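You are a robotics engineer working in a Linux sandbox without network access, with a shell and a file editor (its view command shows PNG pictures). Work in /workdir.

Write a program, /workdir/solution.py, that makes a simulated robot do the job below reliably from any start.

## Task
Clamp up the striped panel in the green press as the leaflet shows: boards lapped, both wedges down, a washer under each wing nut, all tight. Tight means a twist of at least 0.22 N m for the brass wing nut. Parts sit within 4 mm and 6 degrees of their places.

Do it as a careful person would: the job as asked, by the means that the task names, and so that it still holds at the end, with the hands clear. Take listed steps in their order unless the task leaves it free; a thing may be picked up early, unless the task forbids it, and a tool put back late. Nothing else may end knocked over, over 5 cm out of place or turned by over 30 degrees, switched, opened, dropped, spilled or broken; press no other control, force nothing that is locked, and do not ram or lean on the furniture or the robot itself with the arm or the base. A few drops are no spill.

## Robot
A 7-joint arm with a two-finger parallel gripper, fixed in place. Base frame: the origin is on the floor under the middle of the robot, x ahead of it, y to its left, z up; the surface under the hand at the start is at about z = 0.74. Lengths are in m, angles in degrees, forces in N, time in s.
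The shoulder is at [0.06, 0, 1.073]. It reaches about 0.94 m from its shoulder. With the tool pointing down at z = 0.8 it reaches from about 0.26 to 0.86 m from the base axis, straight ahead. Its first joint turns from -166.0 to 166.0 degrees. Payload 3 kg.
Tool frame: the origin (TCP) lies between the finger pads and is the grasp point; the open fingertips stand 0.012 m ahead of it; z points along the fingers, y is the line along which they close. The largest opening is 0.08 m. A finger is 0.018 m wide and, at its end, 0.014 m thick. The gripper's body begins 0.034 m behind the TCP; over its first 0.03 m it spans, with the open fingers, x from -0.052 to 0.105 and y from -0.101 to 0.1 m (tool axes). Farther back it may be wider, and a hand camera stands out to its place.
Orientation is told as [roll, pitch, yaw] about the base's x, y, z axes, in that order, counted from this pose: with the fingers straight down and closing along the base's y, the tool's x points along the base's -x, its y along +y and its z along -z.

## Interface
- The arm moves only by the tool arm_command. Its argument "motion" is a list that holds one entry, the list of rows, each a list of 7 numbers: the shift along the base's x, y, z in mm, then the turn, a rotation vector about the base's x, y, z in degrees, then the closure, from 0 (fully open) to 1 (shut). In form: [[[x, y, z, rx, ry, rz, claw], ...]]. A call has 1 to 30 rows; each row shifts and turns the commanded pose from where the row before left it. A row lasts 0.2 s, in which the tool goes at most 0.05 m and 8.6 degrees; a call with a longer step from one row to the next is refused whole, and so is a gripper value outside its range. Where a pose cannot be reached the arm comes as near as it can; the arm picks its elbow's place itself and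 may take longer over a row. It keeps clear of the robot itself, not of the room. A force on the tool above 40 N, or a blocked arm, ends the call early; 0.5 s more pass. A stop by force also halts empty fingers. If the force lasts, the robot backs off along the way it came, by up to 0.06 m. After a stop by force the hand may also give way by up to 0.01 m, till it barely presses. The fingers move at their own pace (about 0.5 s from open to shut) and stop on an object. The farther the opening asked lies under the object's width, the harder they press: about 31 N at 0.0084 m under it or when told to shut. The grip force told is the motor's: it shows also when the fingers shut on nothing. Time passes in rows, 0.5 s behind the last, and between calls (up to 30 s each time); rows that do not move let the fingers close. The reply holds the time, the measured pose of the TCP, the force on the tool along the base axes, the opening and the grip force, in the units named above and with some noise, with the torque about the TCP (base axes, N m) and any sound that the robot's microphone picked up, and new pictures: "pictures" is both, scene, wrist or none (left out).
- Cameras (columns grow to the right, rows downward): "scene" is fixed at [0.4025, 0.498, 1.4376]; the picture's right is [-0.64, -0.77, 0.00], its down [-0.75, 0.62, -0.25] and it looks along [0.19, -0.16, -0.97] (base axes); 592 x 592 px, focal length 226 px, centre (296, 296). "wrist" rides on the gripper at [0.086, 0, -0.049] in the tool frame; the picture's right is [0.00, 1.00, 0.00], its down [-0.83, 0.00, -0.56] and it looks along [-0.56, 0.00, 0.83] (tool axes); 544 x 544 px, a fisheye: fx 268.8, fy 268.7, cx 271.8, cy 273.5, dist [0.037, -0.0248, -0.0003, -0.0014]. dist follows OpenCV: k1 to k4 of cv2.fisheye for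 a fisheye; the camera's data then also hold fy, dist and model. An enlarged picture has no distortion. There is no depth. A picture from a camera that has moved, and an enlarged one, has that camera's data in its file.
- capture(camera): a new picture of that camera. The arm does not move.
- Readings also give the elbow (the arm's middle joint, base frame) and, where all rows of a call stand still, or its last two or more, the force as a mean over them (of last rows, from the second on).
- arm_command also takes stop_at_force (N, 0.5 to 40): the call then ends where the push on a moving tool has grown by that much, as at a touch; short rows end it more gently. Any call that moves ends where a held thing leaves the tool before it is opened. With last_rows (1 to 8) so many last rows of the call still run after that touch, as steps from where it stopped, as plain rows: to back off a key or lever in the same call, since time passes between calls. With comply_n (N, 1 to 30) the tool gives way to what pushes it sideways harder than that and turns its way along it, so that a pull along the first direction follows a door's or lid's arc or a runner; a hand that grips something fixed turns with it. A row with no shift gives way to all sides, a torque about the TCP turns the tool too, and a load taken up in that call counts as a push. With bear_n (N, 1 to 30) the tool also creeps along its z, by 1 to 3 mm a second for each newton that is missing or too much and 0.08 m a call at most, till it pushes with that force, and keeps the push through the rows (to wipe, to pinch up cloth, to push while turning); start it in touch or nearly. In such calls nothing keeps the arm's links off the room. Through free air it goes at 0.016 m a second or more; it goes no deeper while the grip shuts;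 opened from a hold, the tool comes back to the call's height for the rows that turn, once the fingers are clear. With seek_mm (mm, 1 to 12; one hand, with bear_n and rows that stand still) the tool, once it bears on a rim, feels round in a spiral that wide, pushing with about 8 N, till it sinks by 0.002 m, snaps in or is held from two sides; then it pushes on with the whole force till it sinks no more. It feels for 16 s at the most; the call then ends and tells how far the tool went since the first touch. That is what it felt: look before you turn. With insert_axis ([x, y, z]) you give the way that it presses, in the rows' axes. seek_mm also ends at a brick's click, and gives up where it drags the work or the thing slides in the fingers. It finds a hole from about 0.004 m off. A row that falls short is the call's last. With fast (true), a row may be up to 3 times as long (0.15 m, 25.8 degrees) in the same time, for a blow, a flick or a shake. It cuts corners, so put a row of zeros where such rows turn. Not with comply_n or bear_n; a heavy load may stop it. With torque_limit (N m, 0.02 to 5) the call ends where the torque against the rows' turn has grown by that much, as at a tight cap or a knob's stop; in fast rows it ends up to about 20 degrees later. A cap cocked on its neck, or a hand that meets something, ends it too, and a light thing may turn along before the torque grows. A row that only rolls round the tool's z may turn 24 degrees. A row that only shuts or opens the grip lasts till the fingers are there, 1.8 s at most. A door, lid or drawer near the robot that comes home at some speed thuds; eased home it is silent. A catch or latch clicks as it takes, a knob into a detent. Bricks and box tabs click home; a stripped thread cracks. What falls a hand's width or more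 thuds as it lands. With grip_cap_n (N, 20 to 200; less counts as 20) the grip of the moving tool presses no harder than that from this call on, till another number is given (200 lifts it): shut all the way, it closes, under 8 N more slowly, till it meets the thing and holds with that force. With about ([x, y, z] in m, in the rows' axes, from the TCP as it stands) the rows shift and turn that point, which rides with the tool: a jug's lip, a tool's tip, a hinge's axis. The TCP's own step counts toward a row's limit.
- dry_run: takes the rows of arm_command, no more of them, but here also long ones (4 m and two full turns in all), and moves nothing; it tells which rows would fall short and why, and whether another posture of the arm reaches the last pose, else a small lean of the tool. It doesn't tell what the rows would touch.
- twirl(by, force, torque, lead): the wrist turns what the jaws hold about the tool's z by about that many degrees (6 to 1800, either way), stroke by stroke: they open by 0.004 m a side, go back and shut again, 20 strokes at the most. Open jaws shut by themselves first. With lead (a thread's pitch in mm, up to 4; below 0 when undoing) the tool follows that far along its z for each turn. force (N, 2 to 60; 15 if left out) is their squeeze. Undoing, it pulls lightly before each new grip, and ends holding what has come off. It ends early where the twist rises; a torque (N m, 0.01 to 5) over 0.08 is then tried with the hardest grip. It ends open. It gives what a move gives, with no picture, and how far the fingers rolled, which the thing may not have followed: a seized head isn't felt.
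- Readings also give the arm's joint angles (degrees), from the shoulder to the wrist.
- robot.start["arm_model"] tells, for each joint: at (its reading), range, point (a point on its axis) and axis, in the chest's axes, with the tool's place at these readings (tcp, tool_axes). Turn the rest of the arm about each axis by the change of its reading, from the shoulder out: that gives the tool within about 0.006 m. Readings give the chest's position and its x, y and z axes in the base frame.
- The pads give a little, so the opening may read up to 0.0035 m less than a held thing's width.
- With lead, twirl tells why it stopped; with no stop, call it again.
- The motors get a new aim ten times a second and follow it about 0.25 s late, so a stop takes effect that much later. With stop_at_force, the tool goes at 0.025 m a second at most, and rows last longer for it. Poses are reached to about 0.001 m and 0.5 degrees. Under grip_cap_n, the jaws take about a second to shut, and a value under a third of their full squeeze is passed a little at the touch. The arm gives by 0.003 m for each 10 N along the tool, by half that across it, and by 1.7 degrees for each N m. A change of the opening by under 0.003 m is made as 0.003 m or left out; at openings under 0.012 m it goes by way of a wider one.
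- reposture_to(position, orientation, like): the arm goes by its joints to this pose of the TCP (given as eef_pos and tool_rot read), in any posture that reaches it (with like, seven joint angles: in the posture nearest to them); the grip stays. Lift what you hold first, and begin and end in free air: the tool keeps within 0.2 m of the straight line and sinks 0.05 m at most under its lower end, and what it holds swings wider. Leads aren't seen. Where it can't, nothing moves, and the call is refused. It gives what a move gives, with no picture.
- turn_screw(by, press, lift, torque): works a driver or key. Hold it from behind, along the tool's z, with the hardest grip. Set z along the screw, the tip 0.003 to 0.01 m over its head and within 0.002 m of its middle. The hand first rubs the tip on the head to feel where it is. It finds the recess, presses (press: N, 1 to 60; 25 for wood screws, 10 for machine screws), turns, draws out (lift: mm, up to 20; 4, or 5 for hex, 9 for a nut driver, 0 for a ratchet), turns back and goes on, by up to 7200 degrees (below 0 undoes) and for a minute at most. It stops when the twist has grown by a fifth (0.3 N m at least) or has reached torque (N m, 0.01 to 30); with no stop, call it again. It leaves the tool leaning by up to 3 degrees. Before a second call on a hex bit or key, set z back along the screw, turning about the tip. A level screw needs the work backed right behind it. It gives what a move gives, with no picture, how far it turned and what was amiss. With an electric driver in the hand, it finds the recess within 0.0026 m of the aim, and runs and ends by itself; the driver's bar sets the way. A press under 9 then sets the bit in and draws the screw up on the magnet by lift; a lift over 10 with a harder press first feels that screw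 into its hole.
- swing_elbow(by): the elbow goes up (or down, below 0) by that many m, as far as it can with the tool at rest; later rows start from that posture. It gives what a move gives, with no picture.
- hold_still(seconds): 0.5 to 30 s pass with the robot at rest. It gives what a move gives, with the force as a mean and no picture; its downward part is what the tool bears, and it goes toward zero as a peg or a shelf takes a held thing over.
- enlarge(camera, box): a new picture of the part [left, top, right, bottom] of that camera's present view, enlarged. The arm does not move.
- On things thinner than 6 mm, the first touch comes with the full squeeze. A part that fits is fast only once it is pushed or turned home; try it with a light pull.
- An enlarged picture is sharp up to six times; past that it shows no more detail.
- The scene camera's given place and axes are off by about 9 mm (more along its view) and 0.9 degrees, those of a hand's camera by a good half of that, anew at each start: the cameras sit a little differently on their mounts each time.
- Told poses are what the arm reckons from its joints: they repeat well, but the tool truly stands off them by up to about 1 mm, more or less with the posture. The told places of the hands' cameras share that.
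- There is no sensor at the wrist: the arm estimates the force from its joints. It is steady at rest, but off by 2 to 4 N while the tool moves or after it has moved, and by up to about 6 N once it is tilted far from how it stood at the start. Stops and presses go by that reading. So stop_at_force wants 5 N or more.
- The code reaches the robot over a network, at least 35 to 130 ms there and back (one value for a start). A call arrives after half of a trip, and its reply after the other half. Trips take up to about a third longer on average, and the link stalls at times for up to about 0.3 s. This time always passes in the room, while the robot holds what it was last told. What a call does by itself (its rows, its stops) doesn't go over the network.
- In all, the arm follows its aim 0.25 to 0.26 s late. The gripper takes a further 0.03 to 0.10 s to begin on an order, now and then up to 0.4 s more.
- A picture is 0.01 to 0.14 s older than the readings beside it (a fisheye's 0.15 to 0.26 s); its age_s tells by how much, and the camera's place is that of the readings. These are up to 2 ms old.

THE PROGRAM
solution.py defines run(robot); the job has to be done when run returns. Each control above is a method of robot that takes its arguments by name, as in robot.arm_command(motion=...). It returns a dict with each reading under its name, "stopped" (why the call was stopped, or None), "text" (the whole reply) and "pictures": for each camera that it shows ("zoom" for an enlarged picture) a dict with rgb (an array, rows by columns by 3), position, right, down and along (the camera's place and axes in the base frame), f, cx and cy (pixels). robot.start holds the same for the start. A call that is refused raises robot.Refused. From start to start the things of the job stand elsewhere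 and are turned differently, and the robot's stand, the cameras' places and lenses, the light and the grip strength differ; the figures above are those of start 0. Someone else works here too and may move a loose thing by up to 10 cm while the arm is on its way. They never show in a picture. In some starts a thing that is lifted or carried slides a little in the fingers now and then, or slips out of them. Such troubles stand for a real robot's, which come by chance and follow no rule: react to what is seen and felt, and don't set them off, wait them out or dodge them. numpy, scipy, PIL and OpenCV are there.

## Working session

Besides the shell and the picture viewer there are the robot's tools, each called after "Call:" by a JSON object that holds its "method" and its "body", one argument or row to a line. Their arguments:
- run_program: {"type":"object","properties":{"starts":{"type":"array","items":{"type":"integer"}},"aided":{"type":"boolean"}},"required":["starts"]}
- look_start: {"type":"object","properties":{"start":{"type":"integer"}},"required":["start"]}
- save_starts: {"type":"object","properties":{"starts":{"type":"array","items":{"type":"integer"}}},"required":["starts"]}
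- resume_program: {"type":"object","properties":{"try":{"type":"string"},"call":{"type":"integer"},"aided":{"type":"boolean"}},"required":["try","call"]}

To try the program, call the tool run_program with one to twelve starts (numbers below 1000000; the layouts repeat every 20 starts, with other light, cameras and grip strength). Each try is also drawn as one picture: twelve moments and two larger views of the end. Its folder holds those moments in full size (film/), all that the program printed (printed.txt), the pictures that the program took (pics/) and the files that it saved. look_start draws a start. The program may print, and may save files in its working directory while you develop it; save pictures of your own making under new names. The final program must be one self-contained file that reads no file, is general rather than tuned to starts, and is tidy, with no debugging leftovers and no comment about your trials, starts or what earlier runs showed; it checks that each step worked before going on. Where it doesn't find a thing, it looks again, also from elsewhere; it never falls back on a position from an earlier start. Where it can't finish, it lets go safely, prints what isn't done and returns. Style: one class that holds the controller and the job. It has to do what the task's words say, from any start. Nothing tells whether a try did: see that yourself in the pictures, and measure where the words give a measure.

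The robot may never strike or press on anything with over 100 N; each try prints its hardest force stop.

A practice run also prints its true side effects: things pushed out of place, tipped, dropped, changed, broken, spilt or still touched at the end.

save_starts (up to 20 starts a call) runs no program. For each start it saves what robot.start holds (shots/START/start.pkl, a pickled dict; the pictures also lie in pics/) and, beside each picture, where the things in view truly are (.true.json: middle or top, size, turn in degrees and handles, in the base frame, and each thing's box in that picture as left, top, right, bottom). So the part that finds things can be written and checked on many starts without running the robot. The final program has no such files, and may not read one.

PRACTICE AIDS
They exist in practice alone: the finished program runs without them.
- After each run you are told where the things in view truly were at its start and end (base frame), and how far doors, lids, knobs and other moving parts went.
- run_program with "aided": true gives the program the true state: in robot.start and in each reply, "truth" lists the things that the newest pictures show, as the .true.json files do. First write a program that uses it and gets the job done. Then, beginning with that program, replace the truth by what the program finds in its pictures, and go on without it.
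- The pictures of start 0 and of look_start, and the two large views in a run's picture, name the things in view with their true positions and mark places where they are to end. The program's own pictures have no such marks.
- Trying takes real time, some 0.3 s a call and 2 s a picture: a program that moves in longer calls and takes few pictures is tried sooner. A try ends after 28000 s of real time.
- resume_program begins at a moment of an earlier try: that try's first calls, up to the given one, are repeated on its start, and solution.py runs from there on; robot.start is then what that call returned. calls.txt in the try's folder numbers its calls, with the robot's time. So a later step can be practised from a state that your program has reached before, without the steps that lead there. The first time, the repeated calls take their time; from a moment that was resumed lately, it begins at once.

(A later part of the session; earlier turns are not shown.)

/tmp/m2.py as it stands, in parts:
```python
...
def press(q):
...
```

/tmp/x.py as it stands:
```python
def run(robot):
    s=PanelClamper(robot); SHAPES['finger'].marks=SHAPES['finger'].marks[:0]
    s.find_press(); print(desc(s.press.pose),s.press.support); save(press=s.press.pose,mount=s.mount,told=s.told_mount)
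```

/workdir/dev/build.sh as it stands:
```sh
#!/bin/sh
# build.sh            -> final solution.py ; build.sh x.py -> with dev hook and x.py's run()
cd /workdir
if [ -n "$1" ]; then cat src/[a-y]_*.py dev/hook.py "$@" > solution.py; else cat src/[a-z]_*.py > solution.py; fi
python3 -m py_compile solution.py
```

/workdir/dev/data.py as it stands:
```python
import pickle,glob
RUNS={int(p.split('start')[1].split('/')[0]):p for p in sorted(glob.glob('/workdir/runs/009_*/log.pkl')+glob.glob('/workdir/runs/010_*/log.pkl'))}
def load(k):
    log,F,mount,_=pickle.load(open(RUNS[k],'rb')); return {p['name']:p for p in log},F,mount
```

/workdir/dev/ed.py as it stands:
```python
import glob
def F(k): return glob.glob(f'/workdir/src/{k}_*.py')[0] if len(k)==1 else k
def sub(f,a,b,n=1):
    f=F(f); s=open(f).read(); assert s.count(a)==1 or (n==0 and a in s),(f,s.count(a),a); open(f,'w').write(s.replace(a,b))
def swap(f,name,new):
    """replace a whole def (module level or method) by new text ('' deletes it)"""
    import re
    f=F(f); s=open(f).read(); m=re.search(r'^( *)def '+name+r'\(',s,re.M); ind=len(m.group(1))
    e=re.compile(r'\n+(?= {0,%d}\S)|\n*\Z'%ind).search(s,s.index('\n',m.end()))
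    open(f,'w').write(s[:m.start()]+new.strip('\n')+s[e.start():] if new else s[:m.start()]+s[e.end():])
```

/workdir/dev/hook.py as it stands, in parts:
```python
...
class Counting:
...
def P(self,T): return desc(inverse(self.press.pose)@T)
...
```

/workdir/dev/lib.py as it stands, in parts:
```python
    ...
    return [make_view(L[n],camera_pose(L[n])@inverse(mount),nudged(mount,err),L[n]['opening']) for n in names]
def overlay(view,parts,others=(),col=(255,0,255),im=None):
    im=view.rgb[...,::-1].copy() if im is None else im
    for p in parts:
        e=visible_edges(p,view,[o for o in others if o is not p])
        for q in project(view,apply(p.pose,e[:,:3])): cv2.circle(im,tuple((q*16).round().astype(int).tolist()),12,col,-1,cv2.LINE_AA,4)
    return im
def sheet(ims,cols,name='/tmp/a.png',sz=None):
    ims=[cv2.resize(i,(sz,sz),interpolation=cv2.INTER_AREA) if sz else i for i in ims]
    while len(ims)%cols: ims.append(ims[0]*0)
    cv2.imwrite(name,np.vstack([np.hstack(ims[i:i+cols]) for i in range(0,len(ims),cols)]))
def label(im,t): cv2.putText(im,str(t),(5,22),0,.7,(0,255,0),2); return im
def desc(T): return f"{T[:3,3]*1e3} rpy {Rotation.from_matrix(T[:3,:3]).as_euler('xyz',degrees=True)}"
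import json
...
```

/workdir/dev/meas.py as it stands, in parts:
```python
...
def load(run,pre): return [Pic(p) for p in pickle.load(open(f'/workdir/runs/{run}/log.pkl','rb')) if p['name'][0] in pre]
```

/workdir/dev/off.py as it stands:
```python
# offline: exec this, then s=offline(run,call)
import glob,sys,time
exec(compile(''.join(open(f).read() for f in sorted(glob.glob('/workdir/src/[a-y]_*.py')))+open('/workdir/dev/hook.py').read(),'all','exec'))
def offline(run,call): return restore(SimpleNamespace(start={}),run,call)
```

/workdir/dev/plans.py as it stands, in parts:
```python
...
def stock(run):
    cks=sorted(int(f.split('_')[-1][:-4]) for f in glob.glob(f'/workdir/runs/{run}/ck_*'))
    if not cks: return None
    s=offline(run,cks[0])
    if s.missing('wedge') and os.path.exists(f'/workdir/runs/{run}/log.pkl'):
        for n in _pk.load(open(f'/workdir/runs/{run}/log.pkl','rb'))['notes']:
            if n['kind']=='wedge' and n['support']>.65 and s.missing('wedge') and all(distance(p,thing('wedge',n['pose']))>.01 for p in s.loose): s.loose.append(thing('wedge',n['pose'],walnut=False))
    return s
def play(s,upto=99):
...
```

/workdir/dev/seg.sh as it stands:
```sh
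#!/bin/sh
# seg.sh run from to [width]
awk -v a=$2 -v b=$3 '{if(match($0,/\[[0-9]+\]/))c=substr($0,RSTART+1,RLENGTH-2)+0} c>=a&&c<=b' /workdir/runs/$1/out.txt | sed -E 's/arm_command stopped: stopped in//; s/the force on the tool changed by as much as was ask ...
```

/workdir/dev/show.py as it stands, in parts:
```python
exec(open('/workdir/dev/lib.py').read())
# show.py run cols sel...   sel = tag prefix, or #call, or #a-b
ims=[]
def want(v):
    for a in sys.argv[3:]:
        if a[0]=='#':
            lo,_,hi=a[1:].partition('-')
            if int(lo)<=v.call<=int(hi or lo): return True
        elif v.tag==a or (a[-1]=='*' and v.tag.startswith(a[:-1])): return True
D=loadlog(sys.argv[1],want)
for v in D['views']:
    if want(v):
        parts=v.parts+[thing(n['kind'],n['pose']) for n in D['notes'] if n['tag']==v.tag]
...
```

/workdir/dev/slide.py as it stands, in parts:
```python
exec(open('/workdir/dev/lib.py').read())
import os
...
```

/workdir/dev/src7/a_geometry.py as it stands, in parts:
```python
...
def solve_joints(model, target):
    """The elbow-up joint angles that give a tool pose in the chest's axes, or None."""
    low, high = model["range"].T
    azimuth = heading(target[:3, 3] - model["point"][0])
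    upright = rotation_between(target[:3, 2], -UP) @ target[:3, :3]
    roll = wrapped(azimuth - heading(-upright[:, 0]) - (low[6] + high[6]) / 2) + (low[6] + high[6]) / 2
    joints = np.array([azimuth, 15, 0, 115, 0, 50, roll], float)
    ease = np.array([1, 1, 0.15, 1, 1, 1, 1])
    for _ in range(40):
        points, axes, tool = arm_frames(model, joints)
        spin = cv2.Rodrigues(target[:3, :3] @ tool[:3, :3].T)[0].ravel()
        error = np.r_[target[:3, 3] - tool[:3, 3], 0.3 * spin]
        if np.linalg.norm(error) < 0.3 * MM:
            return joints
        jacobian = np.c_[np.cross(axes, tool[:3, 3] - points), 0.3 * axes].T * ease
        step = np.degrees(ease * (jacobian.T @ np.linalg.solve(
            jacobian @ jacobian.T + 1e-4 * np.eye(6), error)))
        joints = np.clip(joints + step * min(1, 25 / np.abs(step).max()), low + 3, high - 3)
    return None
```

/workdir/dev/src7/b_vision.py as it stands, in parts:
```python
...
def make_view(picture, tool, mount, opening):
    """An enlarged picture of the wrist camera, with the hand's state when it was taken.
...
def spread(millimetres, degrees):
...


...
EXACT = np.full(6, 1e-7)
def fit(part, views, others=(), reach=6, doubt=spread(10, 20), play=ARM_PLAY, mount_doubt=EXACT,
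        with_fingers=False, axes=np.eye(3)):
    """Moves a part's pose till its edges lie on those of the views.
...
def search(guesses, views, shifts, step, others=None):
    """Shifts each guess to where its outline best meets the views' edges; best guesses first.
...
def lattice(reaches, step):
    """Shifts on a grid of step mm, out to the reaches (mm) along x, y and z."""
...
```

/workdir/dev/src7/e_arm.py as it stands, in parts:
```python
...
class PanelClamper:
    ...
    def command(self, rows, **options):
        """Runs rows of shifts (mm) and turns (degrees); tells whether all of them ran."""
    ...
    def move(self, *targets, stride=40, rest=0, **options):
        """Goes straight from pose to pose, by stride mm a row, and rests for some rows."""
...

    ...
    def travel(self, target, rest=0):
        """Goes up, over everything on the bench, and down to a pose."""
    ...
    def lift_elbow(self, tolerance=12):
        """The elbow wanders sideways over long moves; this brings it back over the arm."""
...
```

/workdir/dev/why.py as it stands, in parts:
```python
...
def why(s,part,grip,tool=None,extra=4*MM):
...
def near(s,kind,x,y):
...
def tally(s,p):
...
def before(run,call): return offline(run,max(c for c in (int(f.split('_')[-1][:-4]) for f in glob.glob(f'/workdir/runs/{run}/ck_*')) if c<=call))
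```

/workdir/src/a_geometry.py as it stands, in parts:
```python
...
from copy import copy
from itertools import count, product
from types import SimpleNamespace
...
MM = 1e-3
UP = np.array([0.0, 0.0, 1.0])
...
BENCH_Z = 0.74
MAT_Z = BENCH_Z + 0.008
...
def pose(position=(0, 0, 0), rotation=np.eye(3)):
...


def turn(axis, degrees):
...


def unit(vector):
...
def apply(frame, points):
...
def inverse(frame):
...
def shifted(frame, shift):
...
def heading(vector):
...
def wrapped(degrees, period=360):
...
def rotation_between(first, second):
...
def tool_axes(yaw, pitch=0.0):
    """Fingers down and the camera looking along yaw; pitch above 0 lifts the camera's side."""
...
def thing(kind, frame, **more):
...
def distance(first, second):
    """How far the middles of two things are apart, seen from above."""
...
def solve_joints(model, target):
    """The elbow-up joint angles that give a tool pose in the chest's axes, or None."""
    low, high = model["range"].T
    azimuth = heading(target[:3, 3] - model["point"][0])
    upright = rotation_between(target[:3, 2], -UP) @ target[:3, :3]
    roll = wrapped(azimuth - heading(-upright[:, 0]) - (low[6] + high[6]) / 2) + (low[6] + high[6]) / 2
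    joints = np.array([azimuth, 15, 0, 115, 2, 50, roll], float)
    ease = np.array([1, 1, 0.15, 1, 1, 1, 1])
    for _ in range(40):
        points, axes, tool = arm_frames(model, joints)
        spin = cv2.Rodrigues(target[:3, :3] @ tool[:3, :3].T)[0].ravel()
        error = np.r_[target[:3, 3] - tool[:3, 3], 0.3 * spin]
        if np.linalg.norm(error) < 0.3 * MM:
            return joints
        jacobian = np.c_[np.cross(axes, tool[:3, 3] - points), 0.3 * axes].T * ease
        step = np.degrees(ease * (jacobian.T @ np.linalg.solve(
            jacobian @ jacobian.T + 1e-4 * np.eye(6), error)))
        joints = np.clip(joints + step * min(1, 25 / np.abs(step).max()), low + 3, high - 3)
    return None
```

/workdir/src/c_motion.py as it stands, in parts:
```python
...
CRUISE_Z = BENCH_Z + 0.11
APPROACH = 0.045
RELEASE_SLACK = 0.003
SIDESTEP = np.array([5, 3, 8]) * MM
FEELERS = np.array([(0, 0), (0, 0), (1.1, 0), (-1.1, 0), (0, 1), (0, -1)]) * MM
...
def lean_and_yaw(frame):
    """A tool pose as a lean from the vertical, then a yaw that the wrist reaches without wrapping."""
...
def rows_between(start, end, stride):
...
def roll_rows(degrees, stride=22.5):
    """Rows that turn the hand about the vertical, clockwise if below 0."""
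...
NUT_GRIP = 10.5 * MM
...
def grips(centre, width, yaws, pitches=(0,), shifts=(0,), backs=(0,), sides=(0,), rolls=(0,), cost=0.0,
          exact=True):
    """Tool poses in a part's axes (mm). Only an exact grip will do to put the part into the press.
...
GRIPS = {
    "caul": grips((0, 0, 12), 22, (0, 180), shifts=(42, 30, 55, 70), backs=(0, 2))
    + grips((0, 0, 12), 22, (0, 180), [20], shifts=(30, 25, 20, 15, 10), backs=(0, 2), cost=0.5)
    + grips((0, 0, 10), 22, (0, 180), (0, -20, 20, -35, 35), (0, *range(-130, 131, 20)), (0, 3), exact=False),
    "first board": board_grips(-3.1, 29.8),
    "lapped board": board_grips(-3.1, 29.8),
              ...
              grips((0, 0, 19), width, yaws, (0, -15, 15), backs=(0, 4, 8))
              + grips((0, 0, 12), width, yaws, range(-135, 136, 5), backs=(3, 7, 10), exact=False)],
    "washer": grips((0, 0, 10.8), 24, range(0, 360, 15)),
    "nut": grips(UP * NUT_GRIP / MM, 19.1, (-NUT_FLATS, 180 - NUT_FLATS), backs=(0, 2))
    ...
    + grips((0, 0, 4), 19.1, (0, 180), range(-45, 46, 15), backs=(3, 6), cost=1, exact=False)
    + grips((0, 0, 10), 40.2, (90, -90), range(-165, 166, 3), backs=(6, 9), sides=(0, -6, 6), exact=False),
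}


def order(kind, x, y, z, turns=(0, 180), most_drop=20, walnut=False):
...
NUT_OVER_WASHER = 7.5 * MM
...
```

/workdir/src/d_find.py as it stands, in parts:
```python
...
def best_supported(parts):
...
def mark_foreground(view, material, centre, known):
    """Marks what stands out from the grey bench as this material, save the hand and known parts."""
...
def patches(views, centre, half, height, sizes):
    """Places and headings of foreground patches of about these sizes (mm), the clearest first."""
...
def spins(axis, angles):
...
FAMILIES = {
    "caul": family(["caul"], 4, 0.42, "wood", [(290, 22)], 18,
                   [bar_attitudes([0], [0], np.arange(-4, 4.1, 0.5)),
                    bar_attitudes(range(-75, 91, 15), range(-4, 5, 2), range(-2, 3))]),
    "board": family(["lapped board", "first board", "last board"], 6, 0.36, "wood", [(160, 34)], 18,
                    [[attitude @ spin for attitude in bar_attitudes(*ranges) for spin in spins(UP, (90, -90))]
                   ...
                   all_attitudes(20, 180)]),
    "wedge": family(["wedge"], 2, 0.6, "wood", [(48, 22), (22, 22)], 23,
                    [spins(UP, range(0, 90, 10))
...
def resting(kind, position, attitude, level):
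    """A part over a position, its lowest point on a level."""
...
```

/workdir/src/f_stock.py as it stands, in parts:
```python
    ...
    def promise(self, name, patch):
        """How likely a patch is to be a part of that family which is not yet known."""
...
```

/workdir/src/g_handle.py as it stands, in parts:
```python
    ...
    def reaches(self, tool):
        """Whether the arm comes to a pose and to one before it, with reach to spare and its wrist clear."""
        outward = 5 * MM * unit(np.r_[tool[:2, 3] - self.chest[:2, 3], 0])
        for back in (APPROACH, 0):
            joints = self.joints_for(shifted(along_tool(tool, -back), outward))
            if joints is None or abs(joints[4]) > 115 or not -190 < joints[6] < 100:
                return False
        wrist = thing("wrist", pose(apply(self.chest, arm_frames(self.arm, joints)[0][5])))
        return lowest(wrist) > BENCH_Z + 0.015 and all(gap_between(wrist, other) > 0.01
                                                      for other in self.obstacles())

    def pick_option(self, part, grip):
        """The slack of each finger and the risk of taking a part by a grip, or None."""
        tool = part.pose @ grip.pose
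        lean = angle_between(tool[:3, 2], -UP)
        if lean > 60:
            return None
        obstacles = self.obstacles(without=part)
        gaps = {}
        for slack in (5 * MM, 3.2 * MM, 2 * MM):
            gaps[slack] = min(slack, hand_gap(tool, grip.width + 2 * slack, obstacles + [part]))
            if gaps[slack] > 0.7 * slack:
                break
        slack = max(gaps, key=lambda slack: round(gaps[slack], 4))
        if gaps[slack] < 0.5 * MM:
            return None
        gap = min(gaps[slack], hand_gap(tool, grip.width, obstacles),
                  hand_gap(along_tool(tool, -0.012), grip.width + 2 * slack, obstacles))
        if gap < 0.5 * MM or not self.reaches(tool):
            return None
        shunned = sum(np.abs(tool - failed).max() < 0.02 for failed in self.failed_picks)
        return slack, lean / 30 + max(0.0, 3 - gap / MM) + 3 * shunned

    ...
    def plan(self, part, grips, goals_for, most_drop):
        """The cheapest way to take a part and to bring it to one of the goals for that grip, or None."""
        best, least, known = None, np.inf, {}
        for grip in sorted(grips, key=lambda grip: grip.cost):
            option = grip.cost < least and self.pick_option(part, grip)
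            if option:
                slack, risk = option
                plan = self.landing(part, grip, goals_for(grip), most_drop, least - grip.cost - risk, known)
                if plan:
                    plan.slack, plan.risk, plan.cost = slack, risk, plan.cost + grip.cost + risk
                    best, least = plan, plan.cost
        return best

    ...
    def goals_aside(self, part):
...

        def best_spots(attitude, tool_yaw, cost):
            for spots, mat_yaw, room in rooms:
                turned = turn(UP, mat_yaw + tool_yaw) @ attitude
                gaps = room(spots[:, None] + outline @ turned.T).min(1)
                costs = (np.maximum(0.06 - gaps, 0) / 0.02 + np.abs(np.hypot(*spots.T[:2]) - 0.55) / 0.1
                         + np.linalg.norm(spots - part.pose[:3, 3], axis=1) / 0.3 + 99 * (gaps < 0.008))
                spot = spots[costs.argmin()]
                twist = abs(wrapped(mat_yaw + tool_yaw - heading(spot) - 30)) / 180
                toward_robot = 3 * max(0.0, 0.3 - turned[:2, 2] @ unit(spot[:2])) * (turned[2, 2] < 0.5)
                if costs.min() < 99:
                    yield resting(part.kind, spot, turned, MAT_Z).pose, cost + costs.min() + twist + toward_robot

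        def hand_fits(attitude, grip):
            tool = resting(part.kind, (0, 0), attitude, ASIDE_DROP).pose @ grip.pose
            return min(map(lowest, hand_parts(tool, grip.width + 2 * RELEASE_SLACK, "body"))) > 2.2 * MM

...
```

```bash
cd /workdir && cat > /tmp/e3.py <<'EOF'
exec(open('/workdir/dev/ed.py').read())
sub('a','115, 2, 50, roll','115, 0, 50, roll')
sub('a','from itertools import','from functools import cache\nfrom itertools import')
sub('g','''        outward = 5 * MM * unit(np.r_[tool[:2, 3] - self.chest[:2, 3], 0])
''','''        outward = (tool[:3, 3] - apply(self.chest, self.arm["point"][0])) * (1, 1, 0)
        outward = unit(outward) * np.clip(ELBOW_UP_RADIUS - np.linalg.norm(outward), 0.005, 0.04)
''')
sub('c','APPROACH = 0.045\n','APPROACH = 0.045\nELBOW_UP_RADIUS = 0.325\n')
sub('g','''    def pick_option(self, part, grip):
        """The slack of each finger and the risk of taking a part by a grip, or None."""
        tool = part.pose @ grip.pose''','''    def pick_option(self, part, at, grip):
        """The slack of each finger and the risk of taking a part at a pose by a grip, or None."""
        tool = at @ grip.pose''')
sub('g','obstacles + [part]))','[*obstacles, thing(part.kind, at)]))')
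sub('g','self.pick_option(part, grip)\n','self.pick_option(part, part.pose, grip)\n')
s=open(F('g')).read()
i=s.index('        def best_spots('); j=s.index('        def hand_fits(')
s=s[:i]+'''        @cache
        def handy(x, y, yaw):
            at = resting(part.kind, (x, y), turn(UP, yaw), MAT_Z).pose
            return any(self.pick_option(part, at, grip) for grip in GRIPS[part.kind] if grip.exact)

        def best_spots(attitude, tool_yaw, cost):
            for spots, mat_yaw, room in rooms:
                turned = turn(UP, mat_yaw + tool_yaw) @ attitude
                lying, yaw = turned[2, 2] < 0.5, round(heading(rotation_between(turned[:, 2], UP) @ turned[:, 0]))
                gaps = room(spots[:, None] + outline @ turned.T).min(1)
                costs = (np.maximum(0.06 - gaps, 0) / 0.02 + np.abs(np.hypot(*spots.T[:2]) - 0.55) / 0.1
                         + np.linalg.norm(spots - part.pose[:3, 3], axis=1) / 0.3 + 99 * (gaps < 0.008))
                for index in costs.argsort()[:40]:
                    spot = spots[index]
                    if costs[index] < 99 and (lying or handy(*spot[:2], yaw)):
                        twist = abs(wrapped(mat_yaw + tool_yaw - heading(spot) - 30)) / 180
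                        toward_robot = lying * 3 * max(0.0, 0.3 - turned[:2, 2] @ unit(spot[:2]))
                        yield resting(part.kind, spot, turned, MAT_Z).pose, cost + costs[index] + twist + toward_robot
                        break

'''+s[j:]
open(F('g'),'w').write(s)
EOF
python3 /tmp/e3.py; cat > /tmp/t.py <<'EOF'
import sys; sys.argv=sys.argv[:1]
exec(open('/workdir/dev/plans.py').read())
s=stock('028_start23'); print(play(s,3))
s=stock('028_start21'); print(play(s,9))
for p in s.loose+s.mats:
    if p.kind in('wedge','mat'): print(p.kind,P(s,p.pose),getattr(p,'support',0))
tally(s,near(s,'wedge',0,0))
s=stock('028_start28'); print(play(s,19))
for p in s.loose+s.mats: print(p.kind,P(s,p.pose),getattr(p,'support',0))
tally(s,near(s,'nut',0,0))
s=before('030_start51',600)
for p in s.loose+s.mats:
    if p.kind in('wedge','mat'): print(p.kind,P(s,p.pose),getattr(p,'support',0))
EOF
python3 /tmp/t.py; grep -i "wedge" runs/030_start51/out.txt | cut -c1-150 | head -30
```

```text
c16 c16 f[c12 l15 t6 d3]3
c16 c16 f[c7 l1 t0 d0]3 l7 l7 l7 l7 l7 w
wedge [-152.68 -136.81   -6.73] [-29.4  85.9 -48.2] 0.8072337793304559
mat [321.11 -22.84 -11.76] [ 0.   0.1 -1. ] 2.159396067261696
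mat [-328.85  -11.01  -11.03] [ 0.   0.1 -0.5] 2.7859689593315125
wedge [-152.68 -136.81   -6.73] [-29.4  85.9 -48.2] r 0.434
  exact {'lean': 36}
  other {'lean': 528, 'finger/bench': 26, 'body/bench': 18, 'body/mat': 4, 'body/press': 84}
c16 c16 f3 l7 l7 l[c7 l15 t0 d0]7 l:MISSING l3 w w c c[c9 l1 t0 d0] w2 w2 w2 w2 n n n[c38 l1 t124 d0][c23 l34 t34 d4]
first board [-212.19   72.4    -5.04] [ 0.2 -0.1  1.1] 0.5612545178171426
nut [470.91  94.04 -10.13] [-89.7 -20.4 -78.8] 0.6796839390662166
mat [325.02 -11.01 -11.7 ] [-0.1 -0.1 -0. ] 3.3151691257953644
mat [-307.42   -4.62  -12.56] [-0.1 -0.1  1. ] 2.5888142615556715
nut [470.91  94.04 -10.13] [-89.7 -20.4 -78.8] r 0.654
  exact {'lean': 12}
  other {'lean': 892, 'finger/bench': 468}
mat [313.21 -19.86 -11.49] [ 0.   0.1 -3.5] 2.076963722705841
mat [-356.08  -16.     -9.99] [ 0.   0.1 -6. ] 2.506622016429901
[101] wedge10 wedge  [-281.45  -62.03   15.41] [  0.1  -0.1 170.1] sup 0.82  cpu 0.7 
[107] wedge11 wedge  [404.25  72.26  15.76] [-38.1  -9.7  80.6] sup 0.17  cpu 1.9 REJECTED
[113] wedge12 wedge  [401.36  36.32  15.17] [ 38.7 -13.3 -85.7] sup 0.14  cpu 2.0 REJECTED
[119] wedge13 wedge  [422.14 119.34  17.56] [ 25.   -7.2 158.4] sup 0.10  cpu 2.3 REJECTED
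== call 167 t=257 cpu=45 real=437 stock {'wedge': 1}
  plan wedge [-280.75  -61.9    15.41] [  0.1  -0.1 170.1] grip [ 0.  0. 19.] [-180.    0.   90.] slack 5.0 drop 0.0 risk 0.0 cost 0.0 to [97.4 22.  3
== call 469 t=685 cpu=68 real=1152 wedge
  wedge True [97.4 22.  26.5] [  0.   0. 180.]
[491] wedge25 wedge  [344.13 124.24  -7.49] [127.9 -84.2 -42.1] sup 0.58  cpu 2.6 
  plan wedge [344.13 124.24  -7.49] [127.9 -84.2 -42.1] none cpu 0.0
  plan wedge [344.13 124.24  -7.49] [127.9 -84.2 -42.1] none cpu 0.1
A try with the wedge failed: there is no way to take the wedge.
[502] wedge26 wedge  [343.38 122.6   -7.51] [-126.   -85.2   32.1] sup 0.57  cpu 2.5 
  plan wedge [343.38 122.6   -7.51] [-126.   -85.2   32.1] none cpu 0.0
  plan wedge [343.38 122.6   -7.51] [-126.   -85.2   32.1] none cpu 0.1
A try with the wedge failed: there is no way to take the wedge.
[513] wedge27 wedge  [343.37 123.26  -7.56] [-130.9   84.3  134.9] sup 0.58  cpu 2.6 
  plan wedge [343.37 123.26  -7.56] [-130.9   84.3  134.9] none cpu 0.0
  plan wedge [343.37 123.26  -7.56] [-130.9   84.3  134.9] none cpu 0.1
A try with the wedge failed: there is no way to take the wedge.
[524] wedge28 wedge  [343.41 123.2   -7.39] [132.2 -84.5 -46.4] sup 0.58  cpu 2.7 
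  plan wedge [343.41 123.2   -7.39] [132.2 -84.5 -46.4] none cpu 0.0
  plan wedge [343.41 123.2   -7.39] [132.2 -84.5 -46.4] none cpu 0.1
A try with the wedge failed: there is no way to take the wedge.
[535] wedge29 wedge  [343.53 123.64  -7.18] [-132.6   84.3  133.2] sup 0.57  cpu 2.7 
  plan wedge [343.53 123.64  -7.18] [-132.6   84.3  133.2] none cpu 0.0
  plan wedge [343.53 123.64  -7.18] [-132.6   84.3  133.2] none cpu 0.1
A try with the wedge failed: there is no way to take the wedge.
[548] wedge30 wedge  [343.25 124.07  -7.49] [130.1 -84.3 -44.3] sup 0.58  cpu 2.7 
  plan wedge [343.25 124.07  -7.49] [130.1 -84.3 -44.3] none cpu 0.0all:1975: UserWarning: Gimbal lock detected. Setting third angle to zero since it is not possible to uniquely determine all angles.
```

```bash
cd /workdir && cat > /tmp/e4.py <<'EOF'
exec(open('/workdir/dev/ed.py').read())
sub('d','2, 0.6, "wood"','2, 0.62, "wood"')
sub('c','''range(-135, 136, 5), backs=(3, 7, 10), exact=False)],''','''range(-135, 136, 5), backs=(3, 7, 10), exact=False)]
    + grips((0, 0, 0), 52, range(0, 360, 15), backs=(5, 10), rolls=(90, -90), exact=False),''')
sub('c','''backs=(6, 9), sides=(0, -6, 6), exact=False),
''','''backs=(6, 9), sides=(0, -6, 6), exact=False)
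    + grips((0, 0, 10), 39.3, (70, 110, -70, -110), range(-105, 106, 5), backs=(4, 6), sides=(0, -6, 6), cost=3,
            exact=False),
''')
EOF
python3 /tmp/e4.py; cat > /tmp/t.py <<'EOF'
import sys; sys.argv=sys.argv[:1]
exec(open('/workdir/dev/plans.py').read())
s=stock('028_start21'); print(play(s,10))
s=stock('028_start28'); print(play(s,20))
def loadviews(run,want):
    D=_pk.load(open(f'/workdir/runs/{run}/log.pkl','rb')); V=[]
    for v in filter(want,D['views']):
        w=make_view(dict(rgb=cv2.imdecode(v.jpg,1)[...,::-1].copy(),f=v.f,cx=v.centre[0]+.5,cy=v.centre[1]+.5),v.tool,inverse(v.tool)@v.camera,v.opening); w.tag=v.tag; w.parts=[thing(*p) for p in v.parts]; w.call=v.call; V.append(w)
    return V
for r in sorted(glob.glob('/workdir/runs/030*')):
    r=os.path.basename(r); s=before(r,180); s.false_patches=[]; s.loose=[p for p in s.loose if p.kind!='wedge']
    V=loadviews(r,lambda v:v.tag.startswith('survey') and v.call<60); found=[]
    for right,views in zip((.33,-.33),(V[:3],V[3:6])):
        frame=s.bench@pose((right,-.03,MAT_Z-BENCH_Z))
        for v in views: mark_foreground(v,'wood',frame[:3,3],s.fixed+s.loose+[p for p in s.furniture if p.kind=='leaflet'])
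        found+=patches(views,frame[:3,3],.3,BENCH_Z+23*MM,FAMILIES['wedge'].sizes)
    print(r[-2:],[(tuple(apply(inverse(s.press.pose),p.pose[:3,3])[:2].round(2).tolist()),round(float(s.promise('wedge',p)),2)) for p in sorted(found,key=lambda p:-s.promise('wedge',p))[:4]])
EOF
python3 /tmp/t.py 2>&1 | grep -v Gimbal; sed -n '/^def loadviews/,/return V/p' /tmp/t.py >> dev/why.py
```

```text
c16 c16 f[c7 l1 t0 d0]3 l7 l7 l7 l7 l7 w w[c42 l4 t86 d0][c6 l31 t0 d0]
c16 c16 f3 l7 l7 l[c7 l15 t0 d0]7 l:MISSING l3 w w c c[c9 l1 t0 d0] w2 w2 w2 w2 n n n[c18 l10 t20 d6] n[c38 l1 t124 d0][c23 l34 t34 d4]
42 [((-0.26, -0.05), 0.72), ((-0.2, -0.08), 0.66), ((0.3, -0.21), 0.42), ((0.2, -0.21), 0.37)]
45 [((-0.21, -0.04), 0.64), ((-0.21, -0.14), 0.59), ((0.19, -0.21), 0.46), ((0.27, -0.21), 0.4)]
46 [((-0.2, -0.11), 0.68), ((-0.18, -0.06), 0.63), ((0.24, -0.21), 0.46), ((0.33, -0.21), 0.37)]
47 [((-0.25, -0.08), 0.82), ((-0.18, -0.06), 0.71), ((0.42, 0.23), 0.37), ((0.34, -0.21), 0.36)]
49 [((-0.25, -0.18), 0.71), ((-0.22, -0.1), 0.67), ((-0.25, -0.22), 0.47), ((0.44, 0.23), 0.44)]
51 [((-0.28, -0.06), 0.74), ((-0.19, -0.0), 0.54), ((0.51, 0.23), 0.42), ((0.44, -0.21), 0.42)]
52 [((-0.16, -0.17), 0.74), ((-0.23, -0.06), 0.69), ((0.31, -0.13), 0.58), ((0.31, 0.12), 0.58)]
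53 [((-0.2, -0.06), 0.67), ((-0.29, -0.2), 0.58), ((0.35, -0.13), 0.57), ((0.34, 0.12), 0.55)]
55 [((-0.17, -0.13), 0.68), ((-0.24, -0.18), 0.65), ((0.26, -0.21), 0.42), ((0.35, -0.21), 0.41)]
56 [((-0.24, -0.1), 0.71), ((0.36, -0.21), 0.47), ((-0.24, -0.2), 0.47), ((0.51, 0.24), 0.45)]
57 [((-0.25, -0.12), 0.7), ((-0.17, -0.19), 0.49), ((0.24, -0.21), 0.44), ((0.34, -0.22), 0.43)]
58 [((-0.27, -0.17), 0.68), ((0.29, 0.11), 0.58), ((0.27, -0.13), 0.58), ((-0.2, -0.19), 0.58)]
```

```bash
cd /workdir && cat > /tmp/t.py <<'EOF'
exec(open('/workdir/dev/why.py').read())
rng=np.random.default_rng(0)
def nut_on_washer(nut,under,view,others):
    washer=search([thing("washer",pose((*nut.pose[:2,3],under.pose[2,3])))],[view],lattice((4,4,0),1),1,[nut])[0]
    hub=thing("nut",pose((*washer.pose[:2,3],nut.pose[2,3]),nut.pose[:3,:3]))
    fit(washer,[view],[hub],reach=1.5,doubt=spread((1,1,0.1),0.1),play=EXACT)
    axis=(washer if washer.support>0.4 else nut).pose[:2,3]
    guesses=[thing("nut",pose((*axis,nut.pose[2,3]),nut.pose[:3,:3]@spin)) for spin in spins(UP,range(-60,61,5))]
    seen=search(guesses,[view],lattice((0,0,4),0.5),1,others)[:3]
    for g in seen: fit(g,[view],others,reach=1.5,doubt=spread((0.3,0.3,1),(0.1,0.1,5)),play=EXACT)
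    return best_supported(seen),washer
for r in sys.argv[1:]:
    V=loadviews(r,lambda v:v.tag=='nut'); print(r,len(V)); out=[]; lastp=None
    for v in V:
        if not any(p.kind=='press' for p in v.parts) and v.opening>.025 and v.f>700:
            s=before(r,v.call); W=[p for p in s.placed if p.kind=='washer']
            if v.parts: lastp=v.parts[0].pose
            n=thing('nut',v.parts[0].pose if v.parts else pose(v.tool[:3,3]-UP*NUT_GRIP,turn(UP,lean_and_yaw(v.tool)[1]+22.5)))
            if n.kind!='nut' or np.linalg.norm((n.pose-v.tool)[:2,3])>.01: continue
            u=min(W,key=lambda p:distance(p,n)); old=(n.pose-u.pose)[2,3]-NUT_OVER_WASHER
            n0=thing('nut',shifted(n.pose,rng.uniform(-1,1,3)*(1.5,1.5,1.5)*MM)@pose(rotation=turn(UP,rng.uniform(-20,20))))
            a,w=nut_on_washer(n0,u,v,[p for p in s.fixed if p.kind!='nut'])
            d=v.tool[:3,:3].T@(w.pose-n.pose)[:3,3]*1e3
            out.append(f'{v.call}: {old*1e3:.1f}>{((a.pose-w.pose)[2,3]-NUT_OVER_WASHER)*1e3:.1f} s{a.support:.2f}/{w.support:.2f} d{d[0]:.1f},{d[1]:.1f} y{wrapped(heading(a.pose[:3,0])-heading(n.pose[:3,0]),180):.0f}')
    print(' | '.join(out))
EOF
python3 /tmp/t.py 030_start47 030_start49 030_start42 030_start58 2>&1 | grep -v Gimbal
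```

```text
030_start47 48
862: 7.0>6.6 s0.70/0.75 d2.2,-0.6 y-0 | 868: 6.3>6.1 s0.73/0.78 d1.5,-1.0 y-0 | 874: 5.7>5.6 s0.72/0.77 d1.3,-0.2 y-0 | 895: 2.7>2.4 s0.66/0.81 d0.9,0.3 y-0 | 966: 6.7>6.6 s0.75/0.80 d0.2,-0.2 y-0 | 972: 6.1>6.0 s0.74/0.80 d-1.8,0.4 y0 | 993: 3.0>3.0 s0.76/0.81 d0.5,1.4 y0 | 1019: 2.2>2.3 s0.81/0.92 d-0.7,0.2 y0 | 1057: 0.4>0.4 s0.69/0.84 d0.4,-0.5 y0 | 1080: -0.7>-0.1 s0.71/0.75 d0.0,0.8 y-1 | 1088: -1.0>-0.0 s0.68/0.82 d1.3,0.5 y-0 | 1093: -0.4>-0.4 s0.69/0.86 d0.2,-1.1 y0 | 1100: -0.8>-0.4 s0.77/0.80 d-1.1,0.4 y0 | 1113: -0.8>-0.8 s0.75/0.80 d-0.1,-0.1 y-0 | 1130: -0.3>-0.7 s0.72/0.78 d1.0,-0.6 y-0 | 1147: -0.3>-0.5 s0.78/0.92 d-0.4,-0.6 y-0 | 1159: -0.2>-0.4 s0.61/0.86 d-0.1,-0.3 y-0 | 1164: 0.4>0.2 s0.76/0.89 d0.6,-0.4 y-0 | 1176: 0.3>-0.1 s0.64/0.90 d0.8,-0.0 y0
030_start49 26
843: 0.6>0.3 s0.66/0.68 d0.1,-0.3 y0 | 864: 6.8>6.3 s0.66/0.66 d1.1,-0.3 y-0 | 870: 6.1>5.8 s0.71/0.68 d0.5,-0.1 y-0 | 891: 3.1>2.6 s0.58/0.77 d1.0,-1.2 y0 | 969: 6.4>6.1 s0.61/0.69 d0.5,-1.0 y-0 | 975: 5.7>5.3 s0.59/0.68 d0.4,-0.9 y1 | 996: 2.4>2.2 s0.58/0.76 d-1.7,-0.7 y0 | 1009: 0.7>0.4 s0.62/0.78 d1.9,0.8 y0 | 1014: 0.2>0.3 s0.72/0.73 d-0.8,1.2 y-0 | 1019: 0.2>0.2 s0.75/0.88 d0.0,0.5 y-0 | 1044: 0.1>-0.2 s0.76/0.78 d0.8,-0.6 y0 | 1062: -2.3>2.1 s0.43/0.42 d-2.9,0.2 y-4
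030_start42 4

030_start58 13
754: 7.0>6.5 s0.61/0.68 d1.8,-0.8 y1 | 760: 6.5>5.9 s0.65/0.74 d1.0,-0.1 y-0 | 766: 5.9>5.3 s0.59/0.74 d1.1,-0.2 y0 | 787: 2.6>1.0 s0.76/0.30 d-4.3,-0.9 y0 | 804: 0.1>-0.3 s0.59/0.69 d0.7,0.3 y-0 | 830: 6.4>5.9 s0.77/0.71 d0.3,-0.2 y0 | 836: 5.8>5.4 s0.76/0.72 d0.1,-0.1 y-0 | 857: 2.3>2.1 s0.72/0.75 d-1.6,-0.8 y0 | 870: 0.6>0.3 s0.74/0.69 d1.6,2.5 y-0 | 897: 6.7>6.5 s0.72/0.73 d0.8,0.3 y-0 | 903: 6.1>5.9 s0.72/0.73 d0.5,0.4 y-0 | 924: 3.0>2.5 s0.72/0.77 d3.6,-0.4 y-0 | 941: 0.6>0.0 s0.66/0.78 d4.7,-0.4 y1
```

```bash
cd /workdir && sed -i 's/lattice((4,4,0),1)/lattice((8,8,0),1)/; s/ and v.f>700//' /tmp/t.py && python3 /tmp/t.py 030_start49 030_start42 030_start58 030_start46 2>&1 | grep -v Gimbal | tr '|' '\n' | awk '{n++; split($3,a,"[s/]"); if(a[2]<0.58||a[3]<0.6||$1=="787:"||$1=="1062:")print} END{print n}'; python3 dev/show.py 030_start49 3 '#1055-1062' '#1044'
```

```text
030_start49 26
 891: 3.1>2.6 s0.57/0.76 d1.0,-1.2 y0 
 1032: 0.0>-0.5 s0.55/0.70 d0.9,0.2 y-0 
 1062: -2.3>-0.6 s0.54/0.89 d-7.8,0.2 y2
030_start42 4
 692: 2.9>1.0 s0.64/0.40 d-2.3,-1.0 y0 
030_start58 13
 787: 2.6>1.8 s0.65/0.29 d-4.3,-0.9 y-0 
030_start46 8
53
```

View /tmp/a.png

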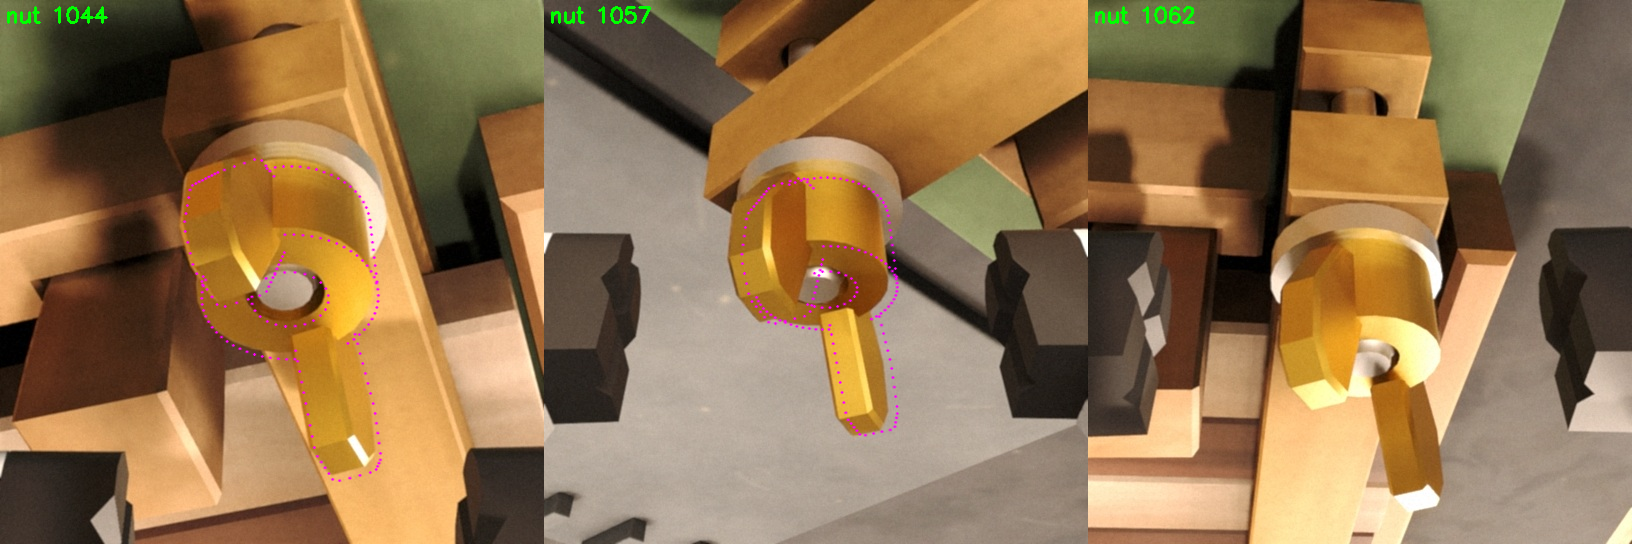

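```bash
cd /workdir && dev/seg.sh 030_start49 1045 1064 200; cat dev/torq.py; python3 - <<'EOF'
import sys
exec(open('/workdir/dev/why.py').read())
s=before('030_start49',1062)
for v in loadviews('030_start49',lambda v:1044<=v.call<=1064): print(v.call,P(s,v.tool),v.opening,[ (p.kind,P(s,p.pose)) for p in v.parts])
EOF
```

```text
 [1051] stroke 119 False limit 0.5 Tz open -0.19
 [1052] nut gap 0.38 yaw off 0 sup 0.71 0.76 washer z 47.41
 [1056] stroke 180 False limit 0.5 Tz open -0.15
 [1057] nut gap -1.99 yaw off 0 sup 0.73 0.17 washer z 48.69
 [1060] row 9: the torque grew by the amount asked; the commanded p [0.4558, 0.0997, 0.8244] [-1.3, -1.9, 4.3] [0.06, 0.33, 0.34] 0.0177
 [1061] stroke 40 True limit 0.5 Tz open -0.07
Stopped because a nut does not stand on its stud. Not done: the wing nuts.
== call 1065 t=1554 cpu=85 real=3857 end
_cmd=PanelClamper.command
def _command(s,rows,**k):
    r=_cmd(s,rows,**k)
    if k.get('torque_limit',0)>0.6 and not r:
        keep=s.reading; T=[]
        for i in range(2): _cmd(s,[STILL]); T.append(s.reading['ft_torque'][2])
        _cmd(s,[(0,0,0,0,0,-1.5)]); T.append(s.reading['ft_torque'][2]); _cmd(s,[STILL]); T.append(s.reading['ft_torque'][2]); print('      held',T,s.opening); s.reading=dict(s.reading,stopped=keep['stopped'])
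    return r
PanelClamper.command=_command
1044 [130.03 -57.17  97.19] [180.    0.1 -16.9] 0.0298 [('nut', '[130.07 -57.05  56.22] [   0.     0.  -173.5]')]
1052 [132.15 -55.85  65.87] [ 179.9    0.  -135. ] 0.05 [('nut', '[130.07 -57.05  56.49] [-0.   0.  67.4]')]
1057 [131.57 -57.68  66.64] [-179.9   -0.3 -135.2] 0.05 [('nut', '[130.07 -57.05  54.12] [-0.   0.  67.9]')]
1062 [128.55 -60.91  64.32] [179.   -0.5   5.2] 0.0496 []
```

```bash
cd /workdir && cat > dev/air.py <<'EOF'
def run(robot):
    s=PanelClamper(Counting(robot))
    for xy in ((0.46,0.10),(0.37,0.07)):
        az=heading(xy); at=lambda yaw,r=0: pose((*xy,0.9+r),tool_axes(az+yaw))
        s.travel(at(135),rest=2); s.lift_elbow(); s.travel(at(135),rest=2)
        pr=lambda t: print(t,(s.tool-at(0))[:3,3]*1e3,np.array(s.reading['tool_rot']),np.array(s.reading['joint angles'])[[2,3,4,6]],s.reading['time_s'])
        pr('start')
        for mode in (0,1):
          for i in range(4):
            s.command(roll_rows(-180),torque_limit=.5); pr('  stroke')
            if mode==0: s.command(rows_between(s.tool,at(-45),5)+roll_rows(180)); pr('  back')
            else:
                s.command([(0,0,3,0,0,0)]+roll_rows(180)); pr('  up back'); s.move(at(135)); pr('  down')
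EOF
dev/build.sh dev/air.py
```

```text
(no output)
```

Call:
{"method": "run_program", "body": {
  "starts": [9]
}}

```text
start 9: the program ran to its end; ended at 89 s after 44 calls; force stops 0; side effects: none; picture: runs/031_start9/film.png
truly, at the start (base frame, m): walnut edge board middle [0.493, 0.465, 0.755], turned -82.0 degrees; pale lapped board middle [0.464, 0.691, 0.754], turned -61.0 degrees; walnut lapped board middle [0.278, 0.566, 0.755], turned 8.0 degrees; pale lapped board middle [0.484, 0.528, 0.755], turned -82.0 degrees; walnut lapped board middle [0.475, 0.591, 0.755], turned -82.0 degrees; pale edge board middle [0.347, 0.576, 0.755], turned 8.0 degrees; beech wedge middle [0.346, 0.435, 0.774], turned -76.0 degrees; beech wedge middle [0.262, 0.442, 0.774], turned 2.0 degrees; oak caul middle [0.526, 0.039, 0.756], turned 12.0 degrees; thick washer middle [0.588, -0.158, 0.758], turned -78.0 degrees; oak caul middle [0.536, -0.008, 0.756], turned 12.0 degrees; thick washer middle [0.627, -0.15, 0.758], turned -78.0 degrees; oak caul middle [0.546, -0.055, 0.756], turned 12.0 degrees; thick washer middle [0.665, -0.142, 0.758], turned -78.0 degrees; oak caul middle [0.556, -0.102, 0.756], turned 12.0 degrees; thick washer middle [0.704, -0.134, 0.758], turned -78.0 degrees
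truly, at the end (base frame, m): walnut edge board middle [0.493, 0.465, 0.755], turned -82.0 degrees; pale lapped board middle [0.464, 0.691, 0.754], turned -61.0 degrees; walnut lapped board middle [0.278, 0.566, 0.755], turned 8.0 degrees; pale lapped board middle [0.484, 0.528, 0.755], turned -82.0 degrees; walnut lapped board middle [0.475, 0.591, 0.755], turned -82.0 degrees; pale edge board middle [0.347, 0.576, 0.755], turned 8.0 degrees; beech wedge middle [0.346, 0.435, 0.774], turned -76.0 degrees; beech wedge middle [0.262, 0.442, 0.774], turned 2.0 degrees; oak caul middle [0.526, 0.039, 0.756], turned 12.0 degrees; oak caul middle [0.536, -0.008, 0.756], turned 12.0 degrees; oak caul middle [0.546, -0.055, 0.756], turned 12.0 degrees; oak caul middle [0.556, -0.102, 0.756], turned 12.0 degrees; brass wing nut middle [0.433, -0.191, 0.759], turned -78.0 degrees; brass wing nut middle [0.511, -0.174, 0.759], turned -78.0 degrees; brass wing nut middle [0.549, -0.166, 0.759], turned -78.0 degrees; panel press middle [0.49, 0.236, 0.781], turned -78.0 degrees
4.6] 26.6
  up back [-0.3 -0.2  2.9] [  0.3   0.2 148.1] [  -3.   153.8   -1.2 -133.1] 29.0
  down [ 0.  -0.5  0.5] [  0.   -0.2 147.3] [  -3.1  153.7   -0.2 -133.2] 29.8
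  stroke [0.  0.1 0.4] [ -0.1  -0.3 -33.3] [  7.9 153.9   0.6  47.1] 32.0
  up back [0.3 0.2 3. ] [  0.1  -0.3 147.5] [  -3.2  153.5   -0.3 -133.2] 34.4
  down [-0.6 -0.5 -0.2] [  0.    0.2 146.7] [  -3.1  154.    -0.8 -132.1] 35.1
  stroke [-0.4  0.   0.4] [ -0.2   0.1 -33.7] [  7.6 153.7   1.1  47. ] 37.3
  up back [-0.3 -0.7  2.8] [ -0.2   0.  147.3] [  -3.5  154.    -0.4 -133.2] 39.7
  down [0.  0.6 0.7] [ -0.2   0.  146.8] [  -3.4  153.9   -0.3 -132.5] 40.5
  stroke [0.2 0.4 0.6] [  0.    0.2 -33.6] [  7.2 153.6   1.3  46.6] 42.7
  up back [0.  0.4 3.2] [  0.    0.1 147. ] [  -3.4  153.8   -0.7 -132.4] 45.0
  down [0.  0.2 0. ] [  0.    0.1 146.8] [  -3.3  153.8   -0.7 -132.2] 45.8
start [ 0.2 -0.9  0.3] [  0.   -0.3 145.8] [  -9.8  170.3   -6.4 -129. ] 48.8
  stroke [ 0.9 -0.3  0.3] [ -0.1  -0.2 -34.8] [ 27.7 169.9  19.3  34.4] 51.0
  back [-0.3  0.3 -0.4] [  0.1   0.2 146.8] [ -10.9  170.5   -8.1 -128.4] 53.3
  stroke [-1.  -0.6 -0.6] [  0.1   0.  -34.3] [ 25.6 170.3  18.5  34.4] 55.5
  back [0.9 0.9 0. ] [  0.    0.1 146.8] [ -10.3  170.4   -7.4 -128.9] 57.9
  stroke [0.5 0.6 0.2] [  0.1  -0.1 -34.4] [ 26.5 170.   18.9  34.3] 60.1
  back [-0.1 -0.5  0.1] [ -0.2   0.2 147. ] [ -10.   170.7   -7.1 -129.5] 62.6
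  stroke [0.1 0.3 0.2] [ -0.1   0.  -34. ] [ 27.1 170.   19.1  33.8] 64.8
  back [0.2 0.  0.1] [  0.    0.2 146.8] [ -11.3  170.6   -8.3 -128.4] 67.2
  stroke [-0.1 -0.8 -0.2] [  0.    0.  -34.3] [ 25.4 170.1  18.1  34.5] 69.3
  up back [-0.8  0.   2.8] [  0.   -0.1 146.6] [ -11.5  170.4   -8.  -128.5] 71.7
  down [ 1.2 -0.5  0. ] [  0.1   0.2 145.2] [ -11.1  170.3   -8.1 -127. ] 72.5
  stroke [ 0.2 -0.6  0.8] [  0.    0.3 -35.2] [ 25.1 169.8  18.1  35.3] 74.7
  up back [ 0.8 -0.3  2.7] [  0.1   0.2 145.6] [ -10.5  170.3   -7.9 -127.4] 77.0
  down [0.2 0.  0.1] [ -0.1  -0.1 145.6] [ -10.8  170.4   -7.4 -127.9] 77.9
  stroke [0.5 0.1 0. ] [ -0.1   0.1 -35.2] [ 26.8 169.8  18.9  35. ] 80.1
  up back [-0.3  0.3  3.9] [  0.    0.2 145.8] [ -11.7  170.4   -8.7 -127. ] 82.5
  down [ 0.5 -0.7 -0.9] [ -0.2  -0.3 145.5] [ -12.3  170.4   -7.9 -127.7] 83.3
  stroke [ 0.4 -0.9 -0.7] [ -0.1  -0.4 -35.2] [ 25.7 170.2  17.7  35.9] 85.4
  up back [-0.2 -0.1  2.4] [ -0.1  -0.1 145.6] [ -11.2  170.4   -7.7 -127.7] 87.8
  down [0.2 0.  0.3] [ -0.1  -0.1 145.4] [ -11.2  170.4   -7.6 -127.6] 88.6
```

```bash
cd /workdir && cat > /tmp/t2.py <<'EOF'
import sys; sys.argv=sys.argv[:1]
exec(open('/tmp/t.py').read())
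src=open('/workdir/dev/lib.py').read(); exec(src[src.index('def overlay'):src.index('def desc')])
ims=[]
for r,c in (('030_start42',692),('030_start58',787),('030_start58',924)):
    v,=loadviews(r,lambda v:v.call==c); s=before(r,c)
    n=thing('nut',v.parts[0].pose if v.parts else pose(v.tool[:3,3]-UP*NUT_GRIP,turn(UP,lean_and_yaw(v.tool)[1]+22.5)))
    u=min([p for p in s.placed if p.kind=='washer'],key=lambda p:distance(p,n))
    a,w=nut_on_washer(n,u,v,[p for p in s.fixed if p.kind!='nut']); print(P(s,v.tool),P(s,n.pose),P(s,a.pose),P(s,w.pose),a.support,w.support)
    ims.append(overlay(v,[a,w],[a,w]))
sheet(ims,3)
EOF
python3 /tmp/t2.py
```

```text
[126.49  52.91  70.16] [-180.    -0.4 -141.2] [130.6   55.16  58.99] [ 0.  -0.1 61.8] [127.9   53.88  58.47] [ 0.  -0.1 61.3] [127.2   54.38  48.53] [-0.  -0.1 86.3] 0.7995587651132955 0.8024656202368433
[132.25  57.28  69.9 ] [ 179.9    0.1 -137.8] [131.95  57.18  58.61] [-0.  -0.  64.4] [131.32  56.61  58.08] [-0. -0. 64.] [131.19  56.41  48.48] [-0. -0. 50.] 0.6428854842183983 0.7425046822988843
[-133.8    57.09   69.13] [ 180.     0.1 -111.7] [-134.11   58.03   58.71] [-0.  -0.  90.5] [-134.65   54.82   58.18] [-0.1  0.  90.3] [-135.06   54.56   48.19] [-0.  -0.  49.8] 0.7256411779178414 0.7773690948549073
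```

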